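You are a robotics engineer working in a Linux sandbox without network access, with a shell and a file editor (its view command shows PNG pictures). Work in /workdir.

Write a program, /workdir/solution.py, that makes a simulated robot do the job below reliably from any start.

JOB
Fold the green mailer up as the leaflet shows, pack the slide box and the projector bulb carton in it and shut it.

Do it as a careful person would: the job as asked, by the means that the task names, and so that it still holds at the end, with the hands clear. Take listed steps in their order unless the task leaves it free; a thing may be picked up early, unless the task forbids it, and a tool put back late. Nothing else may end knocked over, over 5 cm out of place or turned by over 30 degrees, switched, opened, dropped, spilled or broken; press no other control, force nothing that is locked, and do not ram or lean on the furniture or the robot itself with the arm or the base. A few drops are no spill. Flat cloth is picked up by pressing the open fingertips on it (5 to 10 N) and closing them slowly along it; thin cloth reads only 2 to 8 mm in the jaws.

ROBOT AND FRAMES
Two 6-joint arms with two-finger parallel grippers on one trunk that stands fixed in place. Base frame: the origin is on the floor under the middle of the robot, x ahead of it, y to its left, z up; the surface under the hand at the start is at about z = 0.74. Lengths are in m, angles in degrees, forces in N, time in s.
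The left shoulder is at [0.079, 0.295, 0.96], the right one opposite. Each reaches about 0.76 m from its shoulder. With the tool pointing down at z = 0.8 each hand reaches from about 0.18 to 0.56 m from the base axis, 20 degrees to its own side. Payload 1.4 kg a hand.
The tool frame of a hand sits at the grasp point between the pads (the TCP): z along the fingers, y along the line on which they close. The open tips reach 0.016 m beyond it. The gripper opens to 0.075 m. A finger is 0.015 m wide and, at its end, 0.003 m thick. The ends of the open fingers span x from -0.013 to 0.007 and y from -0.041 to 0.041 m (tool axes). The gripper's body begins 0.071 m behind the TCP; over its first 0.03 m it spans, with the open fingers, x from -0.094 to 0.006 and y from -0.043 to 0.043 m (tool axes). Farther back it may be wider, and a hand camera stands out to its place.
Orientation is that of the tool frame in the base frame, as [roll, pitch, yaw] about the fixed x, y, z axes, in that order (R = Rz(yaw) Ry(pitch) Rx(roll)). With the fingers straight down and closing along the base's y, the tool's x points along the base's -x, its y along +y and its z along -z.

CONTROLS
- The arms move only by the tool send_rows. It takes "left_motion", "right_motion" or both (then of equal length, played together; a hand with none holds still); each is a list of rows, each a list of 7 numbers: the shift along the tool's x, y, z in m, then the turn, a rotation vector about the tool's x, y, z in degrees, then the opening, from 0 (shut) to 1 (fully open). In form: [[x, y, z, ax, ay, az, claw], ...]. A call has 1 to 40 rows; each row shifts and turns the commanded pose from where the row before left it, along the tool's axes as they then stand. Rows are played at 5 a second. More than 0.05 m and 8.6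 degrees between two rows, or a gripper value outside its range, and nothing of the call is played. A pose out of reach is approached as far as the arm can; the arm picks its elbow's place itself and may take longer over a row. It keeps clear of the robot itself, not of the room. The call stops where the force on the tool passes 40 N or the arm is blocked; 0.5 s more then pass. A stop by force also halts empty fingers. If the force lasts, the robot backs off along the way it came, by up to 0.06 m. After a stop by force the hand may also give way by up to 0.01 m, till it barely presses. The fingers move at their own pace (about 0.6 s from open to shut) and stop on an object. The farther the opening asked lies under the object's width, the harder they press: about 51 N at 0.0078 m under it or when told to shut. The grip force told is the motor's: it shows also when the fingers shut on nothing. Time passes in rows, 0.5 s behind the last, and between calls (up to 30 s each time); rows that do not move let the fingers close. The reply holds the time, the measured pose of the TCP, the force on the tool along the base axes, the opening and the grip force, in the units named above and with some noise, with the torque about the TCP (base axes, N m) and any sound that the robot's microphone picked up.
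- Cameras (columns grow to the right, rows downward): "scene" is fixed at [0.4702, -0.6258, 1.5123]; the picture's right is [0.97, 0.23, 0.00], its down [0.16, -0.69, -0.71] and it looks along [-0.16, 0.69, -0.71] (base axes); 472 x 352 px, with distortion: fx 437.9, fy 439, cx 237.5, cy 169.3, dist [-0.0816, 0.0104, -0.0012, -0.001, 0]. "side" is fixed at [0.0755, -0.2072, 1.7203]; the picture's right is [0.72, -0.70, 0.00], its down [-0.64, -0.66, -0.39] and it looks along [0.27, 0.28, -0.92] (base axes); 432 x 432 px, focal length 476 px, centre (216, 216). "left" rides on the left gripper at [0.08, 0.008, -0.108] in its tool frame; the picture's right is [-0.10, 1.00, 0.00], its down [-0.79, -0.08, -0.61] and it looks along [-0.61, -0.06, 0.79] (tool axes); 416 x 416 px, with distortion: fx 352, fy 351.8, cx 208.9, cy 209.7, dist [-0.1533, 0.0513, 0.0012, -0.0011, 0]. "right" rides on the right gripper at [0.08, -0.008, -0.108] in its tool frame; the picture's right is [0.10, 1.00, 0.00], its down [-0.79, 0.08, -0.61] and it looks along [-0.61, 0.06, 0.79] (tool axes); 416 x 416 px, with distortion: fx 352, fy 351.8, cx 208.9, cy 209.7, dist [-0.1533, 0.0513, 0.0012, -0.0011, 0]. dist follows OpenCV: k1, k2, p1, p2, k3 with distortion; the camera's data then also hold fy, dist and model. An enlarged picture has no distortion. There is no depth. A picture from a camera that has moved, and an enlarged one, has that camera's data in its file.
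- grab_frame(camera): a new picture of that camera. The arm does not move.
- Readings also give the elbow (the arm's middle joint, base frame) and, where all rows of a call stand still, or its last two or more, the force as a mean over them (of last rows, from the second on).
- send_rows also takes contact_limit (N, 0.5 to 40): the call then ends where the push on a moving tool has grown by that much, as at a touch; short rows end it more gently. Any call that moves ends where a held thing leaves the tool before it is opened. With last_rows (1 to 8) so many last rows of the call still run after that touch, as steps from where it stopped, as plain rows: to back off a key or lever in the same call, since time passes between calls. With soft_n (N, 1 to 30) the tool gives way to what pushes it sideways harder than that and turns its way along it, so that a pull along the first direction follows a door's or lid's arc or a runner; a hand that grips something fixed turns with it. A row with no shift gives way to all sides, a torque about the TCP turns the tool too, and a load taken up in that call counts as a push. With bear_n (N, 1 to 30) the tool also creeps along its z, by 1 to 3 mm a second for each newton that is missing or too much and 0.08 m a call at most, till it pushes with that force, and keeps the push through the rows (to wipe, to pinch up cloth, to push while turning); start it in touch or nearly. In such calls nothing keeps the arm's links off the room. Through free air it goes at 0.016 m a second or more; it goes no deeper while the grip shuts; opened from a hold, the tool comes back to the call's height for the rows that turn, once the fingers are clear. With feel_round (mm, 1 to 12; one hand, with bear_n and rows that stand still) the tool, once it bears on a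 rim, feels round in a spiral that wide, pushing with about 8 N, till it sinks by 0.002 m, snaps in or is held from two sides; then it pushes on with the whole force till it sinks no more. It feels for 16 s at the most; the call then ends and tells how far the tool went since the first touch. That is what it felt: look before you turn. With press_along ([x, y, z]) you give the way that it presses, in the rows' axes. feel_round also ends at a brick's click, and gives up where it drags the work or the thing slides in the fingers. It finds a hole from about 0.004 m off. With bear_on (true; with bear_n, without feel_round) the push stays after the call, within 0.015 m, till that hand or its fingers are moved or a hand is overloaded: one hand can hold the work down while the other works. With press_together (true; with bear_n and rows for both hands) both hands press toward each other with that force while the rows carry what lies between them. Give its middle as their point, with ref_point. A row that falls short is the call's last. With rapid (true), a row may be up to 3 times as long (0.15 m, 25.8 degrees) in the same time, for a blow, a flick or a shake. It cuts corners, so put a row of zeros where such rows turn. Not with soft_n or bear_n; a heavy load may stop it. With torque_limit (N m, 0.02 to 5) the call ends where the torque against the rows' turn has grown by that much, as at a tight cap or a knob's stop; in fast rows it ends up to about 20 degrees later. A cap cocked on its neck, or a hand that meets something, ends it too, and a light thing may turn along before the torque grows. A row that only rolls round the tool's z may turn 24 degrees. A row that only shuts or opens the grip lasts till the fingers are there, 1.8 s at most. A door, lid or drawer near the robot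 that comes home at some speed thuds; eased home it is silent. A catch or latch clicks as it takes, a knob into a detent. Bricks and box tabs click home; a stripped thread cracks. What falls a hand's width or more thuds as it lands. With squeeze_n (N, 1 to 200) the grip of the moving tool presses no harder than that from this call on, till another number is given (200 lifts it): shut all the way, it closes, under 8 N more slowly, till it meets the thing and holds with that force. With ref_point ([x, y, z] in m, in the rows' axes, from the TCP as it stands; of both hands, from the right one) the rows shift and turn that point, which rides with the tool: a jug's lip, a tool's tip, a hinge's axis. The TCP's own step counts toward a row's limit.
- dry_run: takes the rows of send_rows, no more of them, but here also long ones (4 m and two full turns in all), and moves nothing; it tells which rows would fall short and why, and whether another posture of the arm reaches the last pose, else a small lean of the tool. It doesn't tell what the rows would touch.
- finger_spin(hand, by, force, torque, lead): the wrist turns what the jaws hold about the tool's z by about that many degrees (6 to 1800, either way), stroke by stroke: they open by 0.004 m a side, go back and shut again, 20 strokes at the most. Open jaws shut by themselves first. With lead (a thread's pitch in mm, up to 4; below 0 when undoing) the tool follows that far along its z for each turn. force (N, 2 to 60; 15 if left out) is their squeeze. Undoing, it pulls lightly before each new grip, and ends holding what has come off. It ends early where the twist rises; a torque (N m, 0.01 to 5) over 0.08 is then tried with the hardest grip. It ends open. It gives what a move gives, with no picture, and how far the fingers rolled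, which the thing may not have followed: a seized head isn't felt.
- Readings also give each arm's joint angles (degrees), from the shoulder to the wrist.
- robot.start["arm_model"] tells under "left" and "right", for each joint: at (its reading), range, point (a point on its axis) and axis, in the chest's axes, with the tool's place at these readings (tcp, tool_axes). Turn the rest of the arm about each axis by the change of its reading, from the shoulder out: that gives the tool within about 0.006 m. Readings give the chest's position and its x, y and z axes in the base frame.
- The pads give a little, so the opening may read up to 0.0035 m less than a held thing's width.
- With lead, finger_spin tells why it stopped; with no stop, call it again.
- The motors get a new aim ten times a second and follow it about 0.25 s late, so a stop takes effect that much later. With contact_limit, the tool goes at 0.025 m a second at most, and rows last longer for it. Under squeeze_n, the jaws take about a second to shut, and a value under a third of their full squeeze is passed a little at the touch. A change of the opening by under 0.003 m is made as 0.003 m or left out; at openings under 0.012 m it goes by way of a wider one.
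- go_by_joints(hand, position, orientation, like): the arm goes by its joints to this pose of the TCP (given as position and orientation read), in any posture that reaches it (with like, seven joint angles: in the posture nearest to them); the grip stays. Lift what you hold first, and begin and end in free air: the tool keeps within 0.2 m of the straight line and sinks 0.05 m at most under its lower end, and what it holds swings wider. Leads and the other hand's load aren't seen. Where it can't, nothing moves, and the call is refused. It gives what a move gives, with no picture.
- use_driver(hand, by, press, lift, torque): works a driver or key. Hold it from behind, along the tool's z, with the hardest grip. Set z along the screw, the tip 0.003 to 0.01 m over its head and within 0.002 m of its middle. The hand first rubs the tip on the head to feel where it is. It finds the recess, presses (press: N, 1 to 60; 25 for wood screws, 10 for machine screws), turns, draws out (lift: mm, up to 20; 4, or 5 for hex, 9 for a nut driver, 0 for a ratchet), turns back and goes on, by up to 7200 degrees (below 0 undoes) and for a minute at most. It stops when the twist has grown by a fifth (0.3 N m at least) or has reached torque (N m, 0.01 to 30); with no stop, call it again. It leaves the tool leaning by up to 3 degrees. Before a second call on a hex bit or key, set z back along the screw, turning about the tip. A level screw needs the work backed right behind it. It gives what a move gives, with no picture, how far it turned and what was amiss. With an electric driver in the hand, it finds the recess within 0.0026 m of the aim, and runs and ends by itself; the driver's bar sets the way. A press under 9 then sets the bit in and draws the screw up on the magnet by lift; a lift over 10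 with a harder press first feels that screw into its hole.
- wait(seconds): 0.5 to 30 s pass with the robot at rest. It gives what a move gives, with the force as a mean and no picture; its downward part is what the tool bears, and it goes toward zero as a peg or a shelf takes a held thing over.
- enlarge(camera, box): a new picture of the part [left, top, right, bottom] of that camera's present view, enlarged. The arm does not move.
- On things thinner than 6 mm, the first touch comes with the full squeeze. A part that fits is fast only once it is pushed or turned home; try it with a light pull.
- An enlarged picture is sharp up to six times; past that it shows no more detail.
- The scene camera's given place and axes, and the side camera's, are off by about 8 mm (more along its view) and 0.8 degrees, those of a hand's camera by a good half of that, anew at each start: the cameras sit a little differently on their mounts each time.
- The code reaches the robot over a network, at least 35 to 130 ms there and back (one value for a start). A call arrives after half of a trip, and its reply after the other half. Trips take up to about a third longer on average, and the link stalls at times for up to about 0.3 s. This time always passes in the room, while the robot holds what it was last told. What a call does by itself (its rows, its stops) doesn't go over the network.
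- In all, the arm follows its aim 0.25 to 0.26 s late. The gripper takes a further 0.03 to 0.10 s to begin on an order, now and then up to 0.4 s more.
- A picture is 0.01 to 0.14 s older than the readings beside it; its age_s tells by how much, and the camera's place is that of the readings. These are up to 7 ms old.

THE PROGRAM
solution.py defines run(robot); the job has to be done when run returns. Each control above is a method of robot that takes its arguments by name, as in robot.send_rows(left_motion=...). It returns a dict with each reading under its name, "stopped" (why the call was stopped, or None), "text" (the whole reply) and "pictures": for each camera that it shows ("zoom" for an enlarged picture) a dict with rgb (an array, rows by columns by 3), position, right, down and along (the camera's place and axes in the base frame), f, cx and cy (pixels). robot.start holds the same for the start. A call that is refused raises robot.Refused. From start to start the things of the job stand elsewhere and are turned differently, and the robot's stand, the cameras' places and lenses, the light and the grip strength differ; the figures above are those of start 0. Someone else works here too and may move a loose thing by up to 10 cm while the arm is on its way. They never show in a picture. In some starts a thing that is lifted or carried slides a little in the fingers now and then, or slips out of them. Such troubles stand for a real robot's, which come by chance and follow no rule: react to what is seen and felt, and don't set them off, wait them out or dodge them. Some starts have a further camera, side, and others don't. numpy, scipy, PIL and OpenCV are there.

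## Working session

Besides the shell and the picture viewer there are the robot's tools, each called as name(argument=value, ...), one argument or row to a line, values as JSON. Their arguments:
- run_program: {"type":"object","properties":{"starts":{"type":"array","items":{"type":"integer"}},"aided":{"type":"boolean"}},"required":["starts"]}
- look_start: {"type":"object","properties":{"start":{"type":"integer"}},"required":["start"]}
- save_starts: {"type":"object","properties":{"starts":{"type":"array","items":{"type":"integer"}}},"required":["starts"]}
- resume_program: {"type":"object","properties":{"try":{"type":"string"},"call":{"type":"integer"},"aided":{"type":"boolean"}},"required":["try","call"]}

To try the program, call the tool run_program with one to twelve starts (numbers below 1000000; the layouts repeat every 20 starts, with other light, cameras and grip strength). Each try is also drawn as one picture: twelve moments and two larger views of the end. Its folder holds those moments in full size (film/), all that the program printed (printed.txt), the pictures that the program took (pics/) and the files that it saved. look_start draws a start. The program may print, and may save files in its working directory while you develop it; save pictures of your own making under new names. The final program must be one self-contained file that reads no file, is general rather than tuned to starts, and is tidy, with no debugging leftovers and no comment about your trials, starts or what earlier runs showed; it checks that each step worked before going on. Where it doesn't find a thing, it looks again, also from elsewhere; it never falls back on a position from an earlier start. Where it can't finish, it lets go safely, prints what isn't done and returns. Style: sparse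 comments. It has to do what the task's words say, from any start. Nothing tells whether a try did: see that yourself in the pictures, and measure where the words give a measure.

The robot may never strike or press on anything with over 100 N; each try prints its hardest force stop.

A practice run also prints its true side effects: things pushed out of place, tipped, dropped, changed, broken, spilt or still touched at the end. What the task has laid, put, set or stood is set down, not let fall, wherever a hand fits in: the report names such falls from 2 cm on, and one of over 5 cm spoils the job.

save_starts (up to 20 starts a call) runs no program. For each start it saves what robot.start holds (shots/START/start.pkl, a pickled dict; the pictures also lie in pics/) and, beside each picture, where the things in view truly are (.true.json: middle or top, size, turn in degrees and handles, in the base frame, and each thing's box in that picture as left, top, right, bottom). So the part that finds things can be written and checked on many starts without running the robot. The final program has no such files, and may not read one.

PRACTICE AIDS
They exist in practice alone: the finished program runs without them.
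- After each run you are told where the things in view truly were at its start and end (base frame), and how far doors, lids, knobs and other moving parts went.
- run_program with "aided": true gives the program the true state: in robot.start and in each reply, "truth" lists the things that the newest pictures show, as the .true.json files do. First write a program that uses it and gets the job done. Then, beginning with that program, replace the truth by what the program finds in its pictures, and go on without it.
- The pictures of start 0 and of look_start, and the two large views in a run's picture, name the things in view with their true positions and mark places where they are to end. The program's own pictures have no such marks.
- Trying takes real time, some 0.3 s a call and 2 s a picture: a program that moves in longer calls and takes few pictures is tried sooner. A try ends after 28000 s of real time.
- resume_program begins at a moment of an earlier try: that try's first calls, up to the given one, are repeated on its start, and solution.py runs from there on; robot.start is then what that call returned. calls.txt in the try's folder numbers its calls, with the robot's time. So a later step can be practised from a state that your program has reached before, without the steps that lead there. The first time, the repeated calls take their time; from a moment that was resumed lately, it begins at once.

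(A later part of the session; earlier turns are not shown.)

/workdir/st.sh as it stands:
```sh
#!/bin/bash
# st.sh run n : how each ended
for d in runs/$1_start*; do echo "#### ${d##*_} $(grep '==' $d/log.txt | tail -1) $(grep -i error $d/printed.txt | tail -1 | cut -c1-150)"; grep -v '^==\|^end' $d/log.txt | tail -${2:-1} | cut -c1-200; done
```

```bash
cd /workdir; ./st.sh 147 1; for s in 81 87 90 98 120 134; do echo "#### $s"; awk 'p{print} /^INJECT (miss|alarm)/{p=1}' runs/147_start$s/log.txt | sed 's/ [LR]\(to\|in\)=[0-9/?]*//g' | grep -v '^drift' | cut -c1-130 | tail -n +$([ $s = 81 -o $s = 90 -o $s = 120 ] && echo 12 || echo 1) | head -34; done
```

```text
#### start120 == lid_flaps 542 t=796 
TROUBLE the lid does not stay shut
#### start123 == left_wall 383 t=563 
TROUBLE the right wall does not stay rolled
#### start132 == ears 298 t=474 
TROUBLE the left wall does not stay rolled
#### start134 == lid_flaps 496 t=733 
TROUBLE the lid does not stay shut
#### start81 == lid_flaps 523 t=786 
TROUBLE the lid does not stay shut
#### start82 == close 578 t=834 
 @576 locate [363 14] -0   li=89? tu=85?
#### start84 == left_wall 381 t=589 
TROUBLE the right wall does not stay rolled
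#### start87 == lid_flaps 571 t=821 
TROUBLE the lid does not stay shut
#### start89 == close 630 t=919 
 @628 locate [355 17] 3   li=90? tu=85?
#### start90 == lid_flaps 498 t=734 
TROUBLE the lid does not stay shut
#### start91 == close 559 t=840 
 @557 locate [356 8] 2   li=90? tu=86? Rin=93/97
#### start98 == lid_flaps 541 t=801 
TROUBLE the lid does not stay shut
#### 81
laid l [-47 4 96] e [-9 9 -20] g36.0 
 @556 lay_lid [362 7] -1   li=78 tu=67
Drawing back, as the tuck may have missed the box.
 @566 locate [377 1] 4   li=45?
 @572 locate [375 1] 4   li=45? tu=58?
engaged l [-12 4 119] e [19 3 3] g41.2 
lid 43 118 l [-12 4 116] e [19 4 4] g34.4 
 @580 lay_lid [378 1] 4   li=58/54 tu=68/59
lid 43 125 l [-10 4 115] e [16 5 3] g31.2 
 @585 lay_lid [379 1] 4   li=58/53 tu=68/59
lid 43 132 l [-8 4 115] e [15 7 3] g28.0 
 @590 lay_lid [383 1] 4 E[4 1 0]  li=59/52 tu=68/59
laid l [-21 4 89] e [1 7 -3] g24.8 
 @597 lay_lid [369 5] 5   li=87 tu=58/53
Drawing back, as the tuck may have missed the box.
 @607 locate [371 0] 6   li=51? tu=58?
 @613 locate [368 0] 6   li=54? tu=52?
engaged l [-12 4 119] e [22 3 5] g40.8 
lid 43 118 l [-12 4 116] e [20 5 4] g34.8 
 @621 lay_lid [369 -0] 6   li=56 tu=68/59
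lid 43 125 l [-10 4 115] e [18 6 4] g31.6 
 @626 lay_lid [372 0] 6   li=58/53 tu=68/59
lid 43 132 l [-8 4 115] e [16 7 3] g28.8 
 @631 lay_lid [374 1] 6   li=58/52 tu=68/59
laid l [-21 4 89] e [3 7 -3] g25.2 
 @638 lay_lid [365 2] 7   li=87 tu=58/50
Drawing back, as the tuck may have missed the box.
 @648 locate [365 -1] 7   li=55? tu=58?
 @654 locate [364 -1] 7   li=54? tu=49?
TROUBLE the lid does not stay shut
#### 87
Drawing back, as injected.
 @605 locate [387 2] -1   li=42? tu=97? Lwi=100?
 @611 locate [386 2] -1   li=43? tu=68? Lwi=100/97
engaged l [-12 4 119] e [-3 4 -3] g40.8 
lid 43 118 l [-12 4 116] e [-6 5 -5] g34.3 
 @617 lay_lid [396 1] -3   li=66 tu=73
lid 43 125 l [-10 4 115] e [-14 6 -10] g31.6 
 @620 lay_lid [402 1] -4 E[7 1 1]  li=70/74 tu=73
lid 43 132 l [-8 4 115] e [-20 6 -14] g28.9 
 @623 lay_lid [407 2] -6 E[8 1 1]  li=70/78 tu=74
laid l [-21 4 89] e [-15 -4 -6] g25.7 
 @630 lay_lid [417 -7] -13   li=86 tu=69/66
Drawing back, as the tuck may have missed the box.
 @640 locate [436 -14] -13   li=52? tu=69? Lwi=100?
 @646 locate [434 -14] -13 E[-4 2 1]  li=52? tu=69? Lwi=100/97
engaged l [-12 4 119] e [21 3 6] g41.5 
lid 43 118 l [-12 4 116] e [23 6 6] g34.7 
 @652 lay_lid [437 -16] -14  s0.4 li=54 tu=68
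lid 43 125 l [-10 4 115] e [20 7 6] g31.7 
 @655 lay_lid [446 -16] -17 E[6 3 -2] s0.5 li=56/53 tu=68
lid 43 132 l [-8 4 115] e [18 8 5] g28.7 
 @658 lay_lid [437 -14] -14  s0.5 li=52 tu=68
laid l [-21 4 89] e [1 7 -2] g25.3 
 @665 lay_lid [430 -11] -12   li=86 tu=60
Drawing back, as the tuck may have missed the box.
 @675 locate [430 -13] -11   li=52? Lwi=100?
 @681 locate [428 -13] -11 E[-4 2 0]  li=54? tu=59? Lwi=100/97
TROUBLE the lid does not stay shut
#### 90
laid l [-47 4 96] e [-7 9 -22] g34.2 
 @525 lay_lid [366 8] -1   li=81 tu=67
Drawing back, as the tuck may have missed the box.
 @535 locate [383 2] 3   li=43?
 @540 locate [380 2] 3   li=45? tu=57?
engaged l [-12 4 119] e [22 5 2] g40.9 
lid 43 118 l [-12 4 116] e [21 5 4] g34.8 
 @547 lay_lid [381 4] 3  s0.4 li=56/52 tu=68/56
lid 43 125 l [-10 4 115] e [19 5 4] g31.6 
 @551 lay_lid [378 3] 3   li=53 tu=68/56
lid 43 132 l [-8 4 115] e [18 7 4] g28.7 
 @555 lay_lid [378 3] 3   li=53 tu=68/56
laid l [-21 4 89] e [5 7 -3] g25.2 
 @561 lay_lid [371 7] 4   li=87 tu=58/49
Drawing back, as the tuck may have missed the box.
 @571 locate [374 4] 4   li=53? tu=58?
 @576 locate [371 4] 4   li=53? tu=49?
engaged l [-12 4 119] e [25 5 4] g41.2 
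lid 43 118 l [-12 4 116] e [22 7 4] g34.8 
 @583 lay_lid [370 5] 3  s0.5 li=54 tu=68/57
lid 43 125 l [-10 4 115] e [21 7 4] g31.6 
 @587 lay_lid [370 5] 3  s0.5 li=54 tu=68/57
lid 43 132 l [-8 4 115] e [19 8 4] g28.7 
 @591 lay_lid [370 5] 3  s0.5 li=53 tu=68/57
laid l [-21 4 89] e [4 9 -3] g25.2 
 @597 lay_lid [366 8] 4   li=87 tu=58/49
Drawing back, as the tuck may have missed the box.
 @607 locate [369 4] 5   li=54? tu=58?
 @612 locate [367 3] 5   li=54? tu=50?
TROUBLE the lid does not stay shut
#### 98
Drawing back, as injected.
 @572 locate [383 3] -0   li=44?
 @578 locate [380 5] -0   li=43? tu=68?
engaged l [-12 4 119] e [-2 4 -2] g40.8 
lid 43 118 l [-12 4 116] e [-5 4 -5] g34.3 
 @585 lay_lid [388 6] -2   li=66 tu=76
lid 43 125 l [-10 4 115] e [-12 3 -8] g31.7 
 @589 lay_lid [393 7] -4 E[4 2 -0]  li=69 tu=77
lid 43 132 l [-8 4 115] e [-19 3 -13] g28.8 
 @593 lay_lid [397 8] -6 E[5 2 0]  li=70/75 tu=79
laid l [-21 4 89] e [-16 -3 -9] g25.7 
 @600 lay_lid [408 2] -12   fr=89 li=85 tu=65
Drawing back, as the tuck may have missed the box.
 @610 locate [428 -7] -11   li=55?
 @616 locate [426 -6] -11   li=53? tu=67?
engaged l [-12 4 119] e [25 4 6] g41.3 
lid 43 118 l [-12 4 116] e [24 6 7] g34.3 
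 @623 lay_lid [432 -3] -14   li=53 tu=68
lid 43 125 l [-10 4 115] e [21 6 7] g31.4 
 @627 lay_lid [431 -3] -14   li=53 tu=68
lid 43 132 l [-8 4 115] e [20 8 6] g28.3 
 @631 lay_lid [431 -3] -14   li=51 tu=68
laid l [-21 4 89] e [2 6 -2] g25.2 
 @637 lay_lid [425 1] -11   li=86 tu=59
Drawing back, as the tuck may have missed the box.
 @647 locate [426 -3] -11   li=55?
 @653 locate [423 -2] -11   li=54? tu=59?
TROUBLE the lid does not stay shut
#### 120
laid l [-47 4 96] e [-6 11 -18] g34.7 
 @572 lay_lid [359 19] 2   li=78 tu=74
Drawing back, as the tuck may have missed the box.
 @582 locate [377 12] 7   li=41? Rwi=100?
 @588 locate [374 12] 7   li=43? tu=60? Rwi=100/93
engaged l [-12 4 119] e [17 5 2] g41.2 
lid 43 118 l [-12 4 116] e [18 6 4] g34.0 
 @596 lay_lid [379 13] 7 E[4 2 -0]  li=58/54 tu=68/60
lid 43 125 l [-10 4 115] e [16 7 4] g30.8 
 @601 lay_lid [377 13] 7   li=55/52 tu=68/60
lid 43 132 l [-8 4 115] e [15 8 4] g27.8 
 @606 lay_lid [380 14] 7 E[5 3 -0]  li=56/52 tu=68/60
laid l [-21 4 89] e [3 7 -2] g24.6 
 @612 lay_lid [369 16] 8   li=87 tu=58/53
Drawing back, as the tuck may have missed the box.
 @622 locate [369 10] 9   li=52? tu=58? Rwi=100?
 @628 locate [366 9] 9   li=53? tu=53? Rwi=100/93
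engaged l [-12 4 119] e [19 3 3] g40.7 
lid 43 118 l [-12 4 116] e [21 7 4] g34.0 
 @636 lay_lid [371 12] 8 E[5 3 0]  li=57/53 tu=68/60
lid 43 125 l [-10 4 115] e [18 8 3] g31.1 
 @641 lay_lid [368 11] 8   li=55/52 tu=68/60
lid 43 132 l [-8 4 115] e [17 9 3] g28.1 
 @646 lay_lid [371 12] 8 E[5 2 0]  li=56/52 tu=68/60
laid l [-21 4 89] e [3 9 -3] g24.6 
 @652 lay_lid [359 14] 10   li=87 tu=58/53
Drawing back, as the tuck may have missed the box.
 @662 locate [359 6] 11   li=53? tu=58? Rwi=100?
 @668 locate [356 6] 11   li=54? tu=52? Rwi=100/93
TROUBLE the lid does not stay shut
#### 134
Drawing back, as injected.
 @526 locate [381 11] -0   li=42? tu=99?
 @532 locate [379 10] -0   li=41? tu=68?
engaged l [-12 4 119] e [-4 4 -4] g41.7 
lid 43 118 l [-12 4 116] e [-7 6 -6] g34.2 
 @538 lay_lid [371 5] -0 E[-10 -6 1] s0.4 li=58/65 tu=108/85
laid l [-27 4 88] e [-7 14 -17] g34.2 
 @544 lay_lid [381 11] -3   li=83 tu=73
Drawing back, as the tuck may have missed the box.
 @554 locate [402 6] -2   li=50?
 @560 locate [400 5] -2   li=50? tu=68?
engaged l [-12 4 119] e [21 3 6] g41.5 
lid 43 118 l [-12 4 116] e [21 6 6] g34.3 
 @567 lay_lid [402 8] -3   li=53 tu=68
lid 43 125 l [-10 4 115] e [18 7 6] g31.5 
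 @571 lay_lid [402 8] -3   li=52 tu=68
lid 43 132 l [-8 4 115] e [16 8 5] g28.4 
 @575 lay_lid [402 8] -3   li=51 tu=68
laid l [-21 4 89] e [2 7 -2] g25.2 
 @581 lay_lid [393 9] -0   li=85 tu=60
Drawing back, as the tuck may have missed the box.
 @591 locate [395 6] 0   li=51?
 @597 locate [392 5] 0   li=53? tu=60?
TROUBLE the lid does not stay shut
```

```bash
cd /workdir; for s in 84 123 132; do echo "#### $s"; awk 'p{print} /^INJECT/{p=1}' runs/147_start$s/log.txt | grep -v '^drift' | cut -c1-150 | head -44; done
```

```text
#### 84
Drawing back, as injected.
 @424 locate [368 30] -3   Lin=93? Rou=52? Rto=84?
 @428 side_wall [368 32] -3   Lto=86? Rfrea=97/90 Rbaea=97/90 Rou=52 Rto=79/56 Rin=5/30
pinched l [-52 48 44] e [-1 1 -1] g3.0 
 @436 pinch_front [369 29] -3   Lto=86/80 Lin=93/99 Rbaea=97? Rto=79/56 Rin=5/30
 @442 bring [366 2] -0   Rto=79/56 Rin=5/30
 @449 raise_flap [365 4] -0   Rbaea=97/90 Rou=91 Rto=78/56 Rin=5/30
 @456 sweep_in [365 17] -5 E[-2 -23 -0] s0.4 Rou=91/56 Rto=107/56 Rin=5/30
in l [-10 -38 44] e [-7 2 -7] g0.0 
in l [-10 -50 23] e [-3 -1 -1] g0.0 
in l [-10 -64 11] e [0 -1 1] g0.0 
in l [-10 -72 11] e [-3 -3 3] g0.0 
in l [-10 -72 11] e [-4 -4 3] g0.0 
in l [-10 -72 11] e [-5 -4 2] g0.0 
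in l [-10 -72 5] e [1 -4 7] g0.0 
in l [-10 -72 5] e [3 -2 1] g0.0 
 @468 clamp [365 25] -2   Lto=86? Rou=54 Rto=81/33 Rin=95/23
Drawing back, as the right flap has sprung back.
 @478 locate [367 27] -4   Lto=86/80 Lin=93? Rfrea=97? Rbaea=97? Rou=51? Rto=81? Rin=95?
 @482 side_wall [367 29] -4   Lto=86? Rfrea=97/87 Rbaea=97/90 Rou=51 Rto=51/34 Rin=5/24
pinched l [-53 48 44] e [0 1 -1] g3.0 
 @490 pinch_front [369 26] -4   Lto=86/80 Lin=93/99 Rbaea=97? Rto=51/34 Rin=5/24
 @496 bring [367 -1] -1   Rto=51/34 Rin=5/24
 @504 raise_flap [366 0] -1   Rfrea=97/90 Rbaea=97/90 Rou=73 Rto=94/67 Rin=12/41
 @512 sweep_in [372 8] 10   Rou=73/70 Rto=96/69 Rin=12/44
in l [-10 -38 44] e [16 5 13] g0.0 
in l [-10 -50 23] e [15 16 31] g0.0 [-12 17 27]
STOP in row 2 (left hand): the force on the tool passed its limit at 46 N (th go<sweep_in<sweep_in<side_wall l [8 -25 54] F[0 0 1] q[43 29 117 0 98 44
in l [-10 -64 11] e [5 -13 21] g0.0 
in l [-10 -72 11] e [5 -7 20] g0.0 [-7 18 13]
in l [-10 -72 11] e [4 -9 19] g0.0 
in l [-10 -72 11] e [4 -9 19] g0.0 
in l [-10 -72 5] e [3 -15 20] g0.0 [-7 17 16]
in l [-10 -72 5] e [6 -16 22] g0.4 
 @526 clamp [371 -15] 16   Lto=86? Rfrea=97/86 Rbaea=97/86 Rou=40/27 Rto=81/46 Rin=95/72
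Drawing back, as the right flap has sprung back.
 @537 locate [367 -30] 17   Lin=93? Rfrea=97? Rbaea=97? Rou=30? Rto=81/36 Rin=95/52
 @541 side_wall [366 -29] 17   Rfrea=97/86 Rbaea=97/86 Rou=32/35 Rto=83/36 Rin=5/52
pinched l [-53 48 44] e [-1 1 0] g2.6 
 @549 pinch_front [367 -30] 16   Lto=86/80 Lin=93/99 Rbaea=97? Rou=32? Rto=83/36 Rin=5/52
 @555 bring [363 2] 0   Rbaea=97/86 Rto=83? Rin=5/52
 @562 raise_flap [362 3] -0   Rfrea=97/90 Rbaea=97/90 Rou=90 Rto=79/36 Rin=5/52
 @569 sweep_in [362 14] -4 E[-3 -21 0] s0.4 Rou=90/58 Rto=119/36 Rin=5/52
in l [-10 -38 44] e [-8 1 -5] g0.0 
#### 123
Drawing back, as injected.
 @426 locate [364 29] -1   Lto=86? Lin=93? Rou=52?
 @430 side_wall [363 32] -1   Rfrea=97/90 Rbaea=97/90 Rou=52 Rto=77/55 Rin=5/30
pinched l [-52 48 44] e [-2 -0 1] g2.7 
 @438 pinch_front [363 28] -1   Lto=86/81 Lin=93/99 Rbaea=97? Rto=77/55 Rin=5/30
 @444 bring [365 -1] -0   Rto=77/55 Rin=5/30
 @451 raise_flap [364 2] 0   Rbaea=97/90 Rou=91 Rto=78/55 Rin=5/30
 @458 sweep_in [367 13] -7 E[-1 -28 -0] s0.4 Rou=91/52 Rto=129/56 Rin=5/30
in l [-10 -38 44] e [-8 1 -3] g0.0 
in l [-10 -50 23] e [-3 -2 2] g0.0 
in l [-10 -64 11] e [1 -1 4] g0.0 
in l [-10 -72 11] e [-1 -2 5] g0.0 
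in l [-10 -72 11] e [-3 -3 5] g0.0 
in l [-10 -72 11] e [-3 -3 5] g0.0 
in l [-10 -72 5] e [-0 -4 8] g0.0 
in l [-10 -72 5] e [1 -1 1] g0.0 
 @471 clamp [363 21] -2   Lto=86? Rou=53 Rto=81/34 Rin=95/24
Drawing back, as the right flap has sprung back.
 @481 locate [364 23] -4   Lin=93? Rfrea=97? Rbaea=97? Rou=50? Rto=81? Rin=95?
 @485 side_wall [364 25] -4   Rfrea=97/86 Rbaea=97/90 Rou=50 Rto=55/35 Rin=5/24
pinched l [-53 48 44] e [-3 0 -1] g2.7 
 @493 pinch_front [363 24] -3   Lto=86/80 Lin=93/99 Rbaea=97? Rto=55/35 Rin=5/24
 @499 bring [365 -2] 0   Rto=55/35 Rin=5/24
 @507 raise_flap [365 -1] 0   Rfrea=97/90 Rbaea=97/90 Rou=72 Rto=95/68 Rin=12/41
 @515 sweep_in [363 9] 12   ba=104/89 li=-0/-3 Rto=96/63 Rin=12/52
in l [-10 -38 44] e [9 2 15] g0.0 
in l [-10 -50 23] e [14 3 33] g0.0 [-7 14 22]
in l [-10 -64 11] e [20 -11 45] g0.0 [-12 17 22]
in l [-10 -72 11] e [-11 -20 16] g0.0 
in l [-10 -72 11] e [-19 -21 16] g0.0 
in l [-10 -72 11] e [-20 -21 15] g0.0 
in l [-10 -72 5] e [-18 -19 14] g0.0 
in l [-10 -72 5] e [-17 -11 1] g0.0 
 @526 clamp [357 -2] 14 E[24 -23 -38] s0.1 ba=103/85 li=-0? Rou=50/90 Rto=81/64 Rin=95/112
Drawing back, as the mailer is not where it should be.
 @536 locate [367 14] 9 E[17 -7 -56] s0.1 ba=106? Lto=86? Lin=93? Rfrea=97? Rbaea=97? Rou=89? Rto=81? Rin=95?
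 @542 locate [354 2] 66   ba=88? Rou=50?
Drawing back, as the right hand cannot reach [ 0.476 -0.186  0.903].
 @552 locate [354 1] 66   Rou=51?
TROUBLE the right wall does not stay rolled
#### 132
Drawing back, as injected.
 @350 locate [361 24] 4   Lou=51 Lto=86/52 Lin=12/40
 @354 side_wall [360 24] 4   Lfrea=94/90 Lbaea=97/88 Lou=51 Lto=83/52 Lin=5/40
pinched r [-53 -48 44] e [0 -2 -3] g2.7 
 @362 pinch_front [362 28] 4   Lbaea=97? Lto=83/52 Lin=5/40
 @368 bring [369 1] -0   ba=81 Lbaea=97/88 Lto=83? Lin=5/40
 @375 raise_flap [368 -3] -0   Lou=92 Lto=82/52 Lin=5/40
 @383 sweep_in [372 -13] 3 E[0 24 0] s0.5 Lbaea=97/91 Lou=92/60 Lto=81/52 Lin=5/63
in r [-10 38 44] e [19 6 26] g0.0 
in r [-10 50 23] e [38 10 45] g0.0 
in r [-10 64 11] e [15 23 22] g0.0 
in r [-10 72 11] e [4 9 6] g0.0 
in r [-10 72 11] e [3 9 5] g0.0 
in r [-10 72 11] e [3 9 5] g0.0 
in r [-10 72 5] e [-2 12 1] g0.0 
in r [-10 72 5] e [-2 11 -0] g0.0 
 @395 clamp [375 -23] 5 E[-35 83 -33] s0.1 Lbaea=97 Lou=92/8 Lto=81/70 Lin=95/58
Drawing back, as the mailer is not where it should be.
 @405 locate [374 -20] 8 E[-24 107 -32] s0.1 Lfrea=94? Lou=92? Lto=81? Lin=95?
 @412 locate [459 -89] 40   Lou=27?
 @417 side_wall [459 -88] 40   Lou=26 Lto=85/52 Lin=5/43
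pinched r [-54 -48 44] e [-1 -0 -1] g2.7 
 @425 pinch_front [459 -88] 39   Lto=85/52 Lin=5/43
 @431 bring [375 1] 0   ba=79 Lto=85/52 Lin=5/43
 @438 raise_flap [374 -1] -0   Lou=91 Lto=84/51 Lin=5/42
 @446 sweep_in [381 -28] 4   fr=86 Lbaea=97/101 Lou=91/64 Lto=80/54 Lin=5/59
in r [-10 38 44] e [14 8 20] g0.0 
in r [-10 50 23] e [36 11 40] g0.0 
in r [-10 64 11] e [43 31 58] g0.0 
in r [-10 72 11] e [28 37 47] g0.0 
in r [-10 72 11] e [27 38 47] g0.0 
in r [-10 72 11] e [26 37 46] g0.0 
in r [-10 72 5] e [20 31 32] g0.0 
in r [-10 72 5] e [20 29 29] g0.0 
 @458 clamp [374 -34] 5 E[-35 86 -34] s0.1 Lbaea=97/92 Lou=92/7 Lto=81/73 Lin=95/60
Drawing back, as the mailer is not where it should be.
 @468 locate [373 -32] 11 E[-28 116 -30] s0.1 ba=75? Lbaea=97? Lou=92? Lto=81? Lin=95?
 @475 locate [469 -104] 41   ba=79? Lou=26?
 @480 side_wall [468 -102] 41   Lbaea=97/92 Lou=26 Lto=85/52 Lin=5/43
pinched r [-55 -48 44] e [-3 -1 -3] g2.7 
 @488 pinch_front [471 -106] 37   fr=90 Lbaea=97? Lto=85/52 Lin=5/42
 @494 bring [376 4] 0   Lbaea=97/92 Lto=85? Lin=5/42
 @502 prop_back [365 -1] 1   ba=84 Lto=85/51 Lin=5/42
 @509 raise_flap [365 -3] 0   Lou=91 Lto=83/51 Lin=5/42
```

```bash
cd /workdir; for s in 89 91 82; do echo "#### $s"; awk 'p{print} /^INJECT/{p=1}' runs/147_start$s/log.txt | grep -v '^drift' | cut -c1-150 | head -14; done; grep -h "sweep_in" runs/146_*/log.txt runs/147_*/log.txt | grep -v STOP | grep -o '[LR]ou=[0-9/?]*' | sort | uniq -c | sort -rn | head -20; grep -n "def track" -A42 src/sight.py
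```

```text
#### 89
Drawing back, as injected.
 @342 locate [362 1] 1   fr=70? Lou=45? Lto=68/37 Lin=12/1
 @346 side_wall [361 -1] 1   Lou=48 Lto=34
pinched r [-66 -48 42] e [2 1 1] g2.7 
 @354 pinch_front [362 3] 1   fr=89
 @362 raise_flap [362 0] 1   Lou=91 Lto=71/74 Lin=12/9
 @371 sweep_in [363 1] 1   fr=87 Lto=83 Lin=12
in r [-10 38 44] e [2 -2 -2] g0.0 
in r [-10 50 23] e [1 2 1] g0.0 
in r [-10 64 11] e [2 0 2] g0.0 
in r [-10 72 11] e [2 1 5] g0.0 
in r [-10 72 11] e [1 4 4] g0.0 
in r [-10 72 11] e [2 4 4] g0.0 
in r [-10 72 5] e [-0 4 2] g0.0 
#### 91
Drawing back, as injected.
 @373 locate [365 11] -4   Rou=47?
 @376 side_wall [363 12] -4   Rou=49 Rto=42 Rin=5/2
pinched l [-53 48 44] e [-2 2 -2] g2.8 
 @383 pinch_front [364 10] -3   
 @389 raise_flap [363 11] -4   Rou=91 Rto=76/80 Rin=12/8
 @397 sweep_in [365 12] -4   Rto=85/88
in l [-10 -38 44] e [-1 4 -3] g0.0 
in l [-10 -50 23] e [-1 1 -0] g0.0 
in l [-10 -64 11] e [-0 4 -0] g0.0 
in l [-10 -72 11] e [1 6 -0] g0.0 
in l [-10 -72 11] e [-0 -1 4] g0.0 
in l [-10 -72 11] e [-1 -1 3] g0.0 
in l [-10 -72 5] e [-2 -0 1] g0.0 
#### 82
Drawing back, as injected.
 @358 locate [368 -6] -1   fr=86? Lfrea=97? Lbaea=97? Lou=90? Lin=95?
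 @365 sweep_in [367 -6] -1   Lfrea=97/89 Lbaea=97/90 Lto=57/76 Lin=95/103
in r [-10 38 44] e [-7 -5 -7] g0.0 
in r [-10 50 23] e [-4 3 0] g0.0 
in r [-10 64 11] e [-3 5 5] g0.0 
in r [-10 72 11] e [-5 -0 4] g0.0 
in r [-10 72 11] e [-6 -0 3] g0.0 
in r [-10 72 11] e [-6 1 2] g0.0 
in r [-10 72 5] e [-5 0 1] g0.0 
in r [-10 72 5] e [-2 1 2] g0.0 
 @378 clamp [369 -8] -1   Lou=90 Lto=81
 @385 prop_back [368 -9] 0   ba=89
pressed l [-12 77 68] e [0 -3 2] g3.9 
      1 Rou=91/56
      1 Rou=91/52
      1 Rou=90/58
      1 Rou=73/70
      1 Lou=92/60
      1 Lou=91/64
      1 Lou=91/58
240:def track(views, frame, angle, doubt, loose):
241-    """Follows the mailer from its last frame and angles. The creases in doubt are searched over their ranges, the loose ones may
242-    have given a little. Returns the frame, the angles and the share of edges found."""
243-    cameras, angle = [v.T for v in views], dict(angle)
244-    spread = np.r_[0.01, 0.01, 0.001, 1, 1, 4, [12 if c in doubt else 4 if c in loose else 1e-6 for c in CREASES]]
245-    for reaches in ((0.016, 0.012, 0.008, 0.005), (0.008, 0.005, 0.003, 0.002)):
246-        for c, (low, high) in doubt.items():
247-            options = np.arange(low, high + 1, 4.0)
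248-            angle[c] = max(options, key=lambda a: sum(v.agreement(stacked(frame, {**angle, c: a})) for v in views) - 0.05 * abs(a - angle[c]))
249-        for v, T in zip(views, cameras):
250-            v.T = T
251-        frame, angle, _, share = fit(views, frame, angle, spread, (0.001, 0.12), reaches)
252-    return frame, {**angle, **{c: np.clip(angle[c], *span) for c, span in doubt.items()}}, share
253-
254-
```

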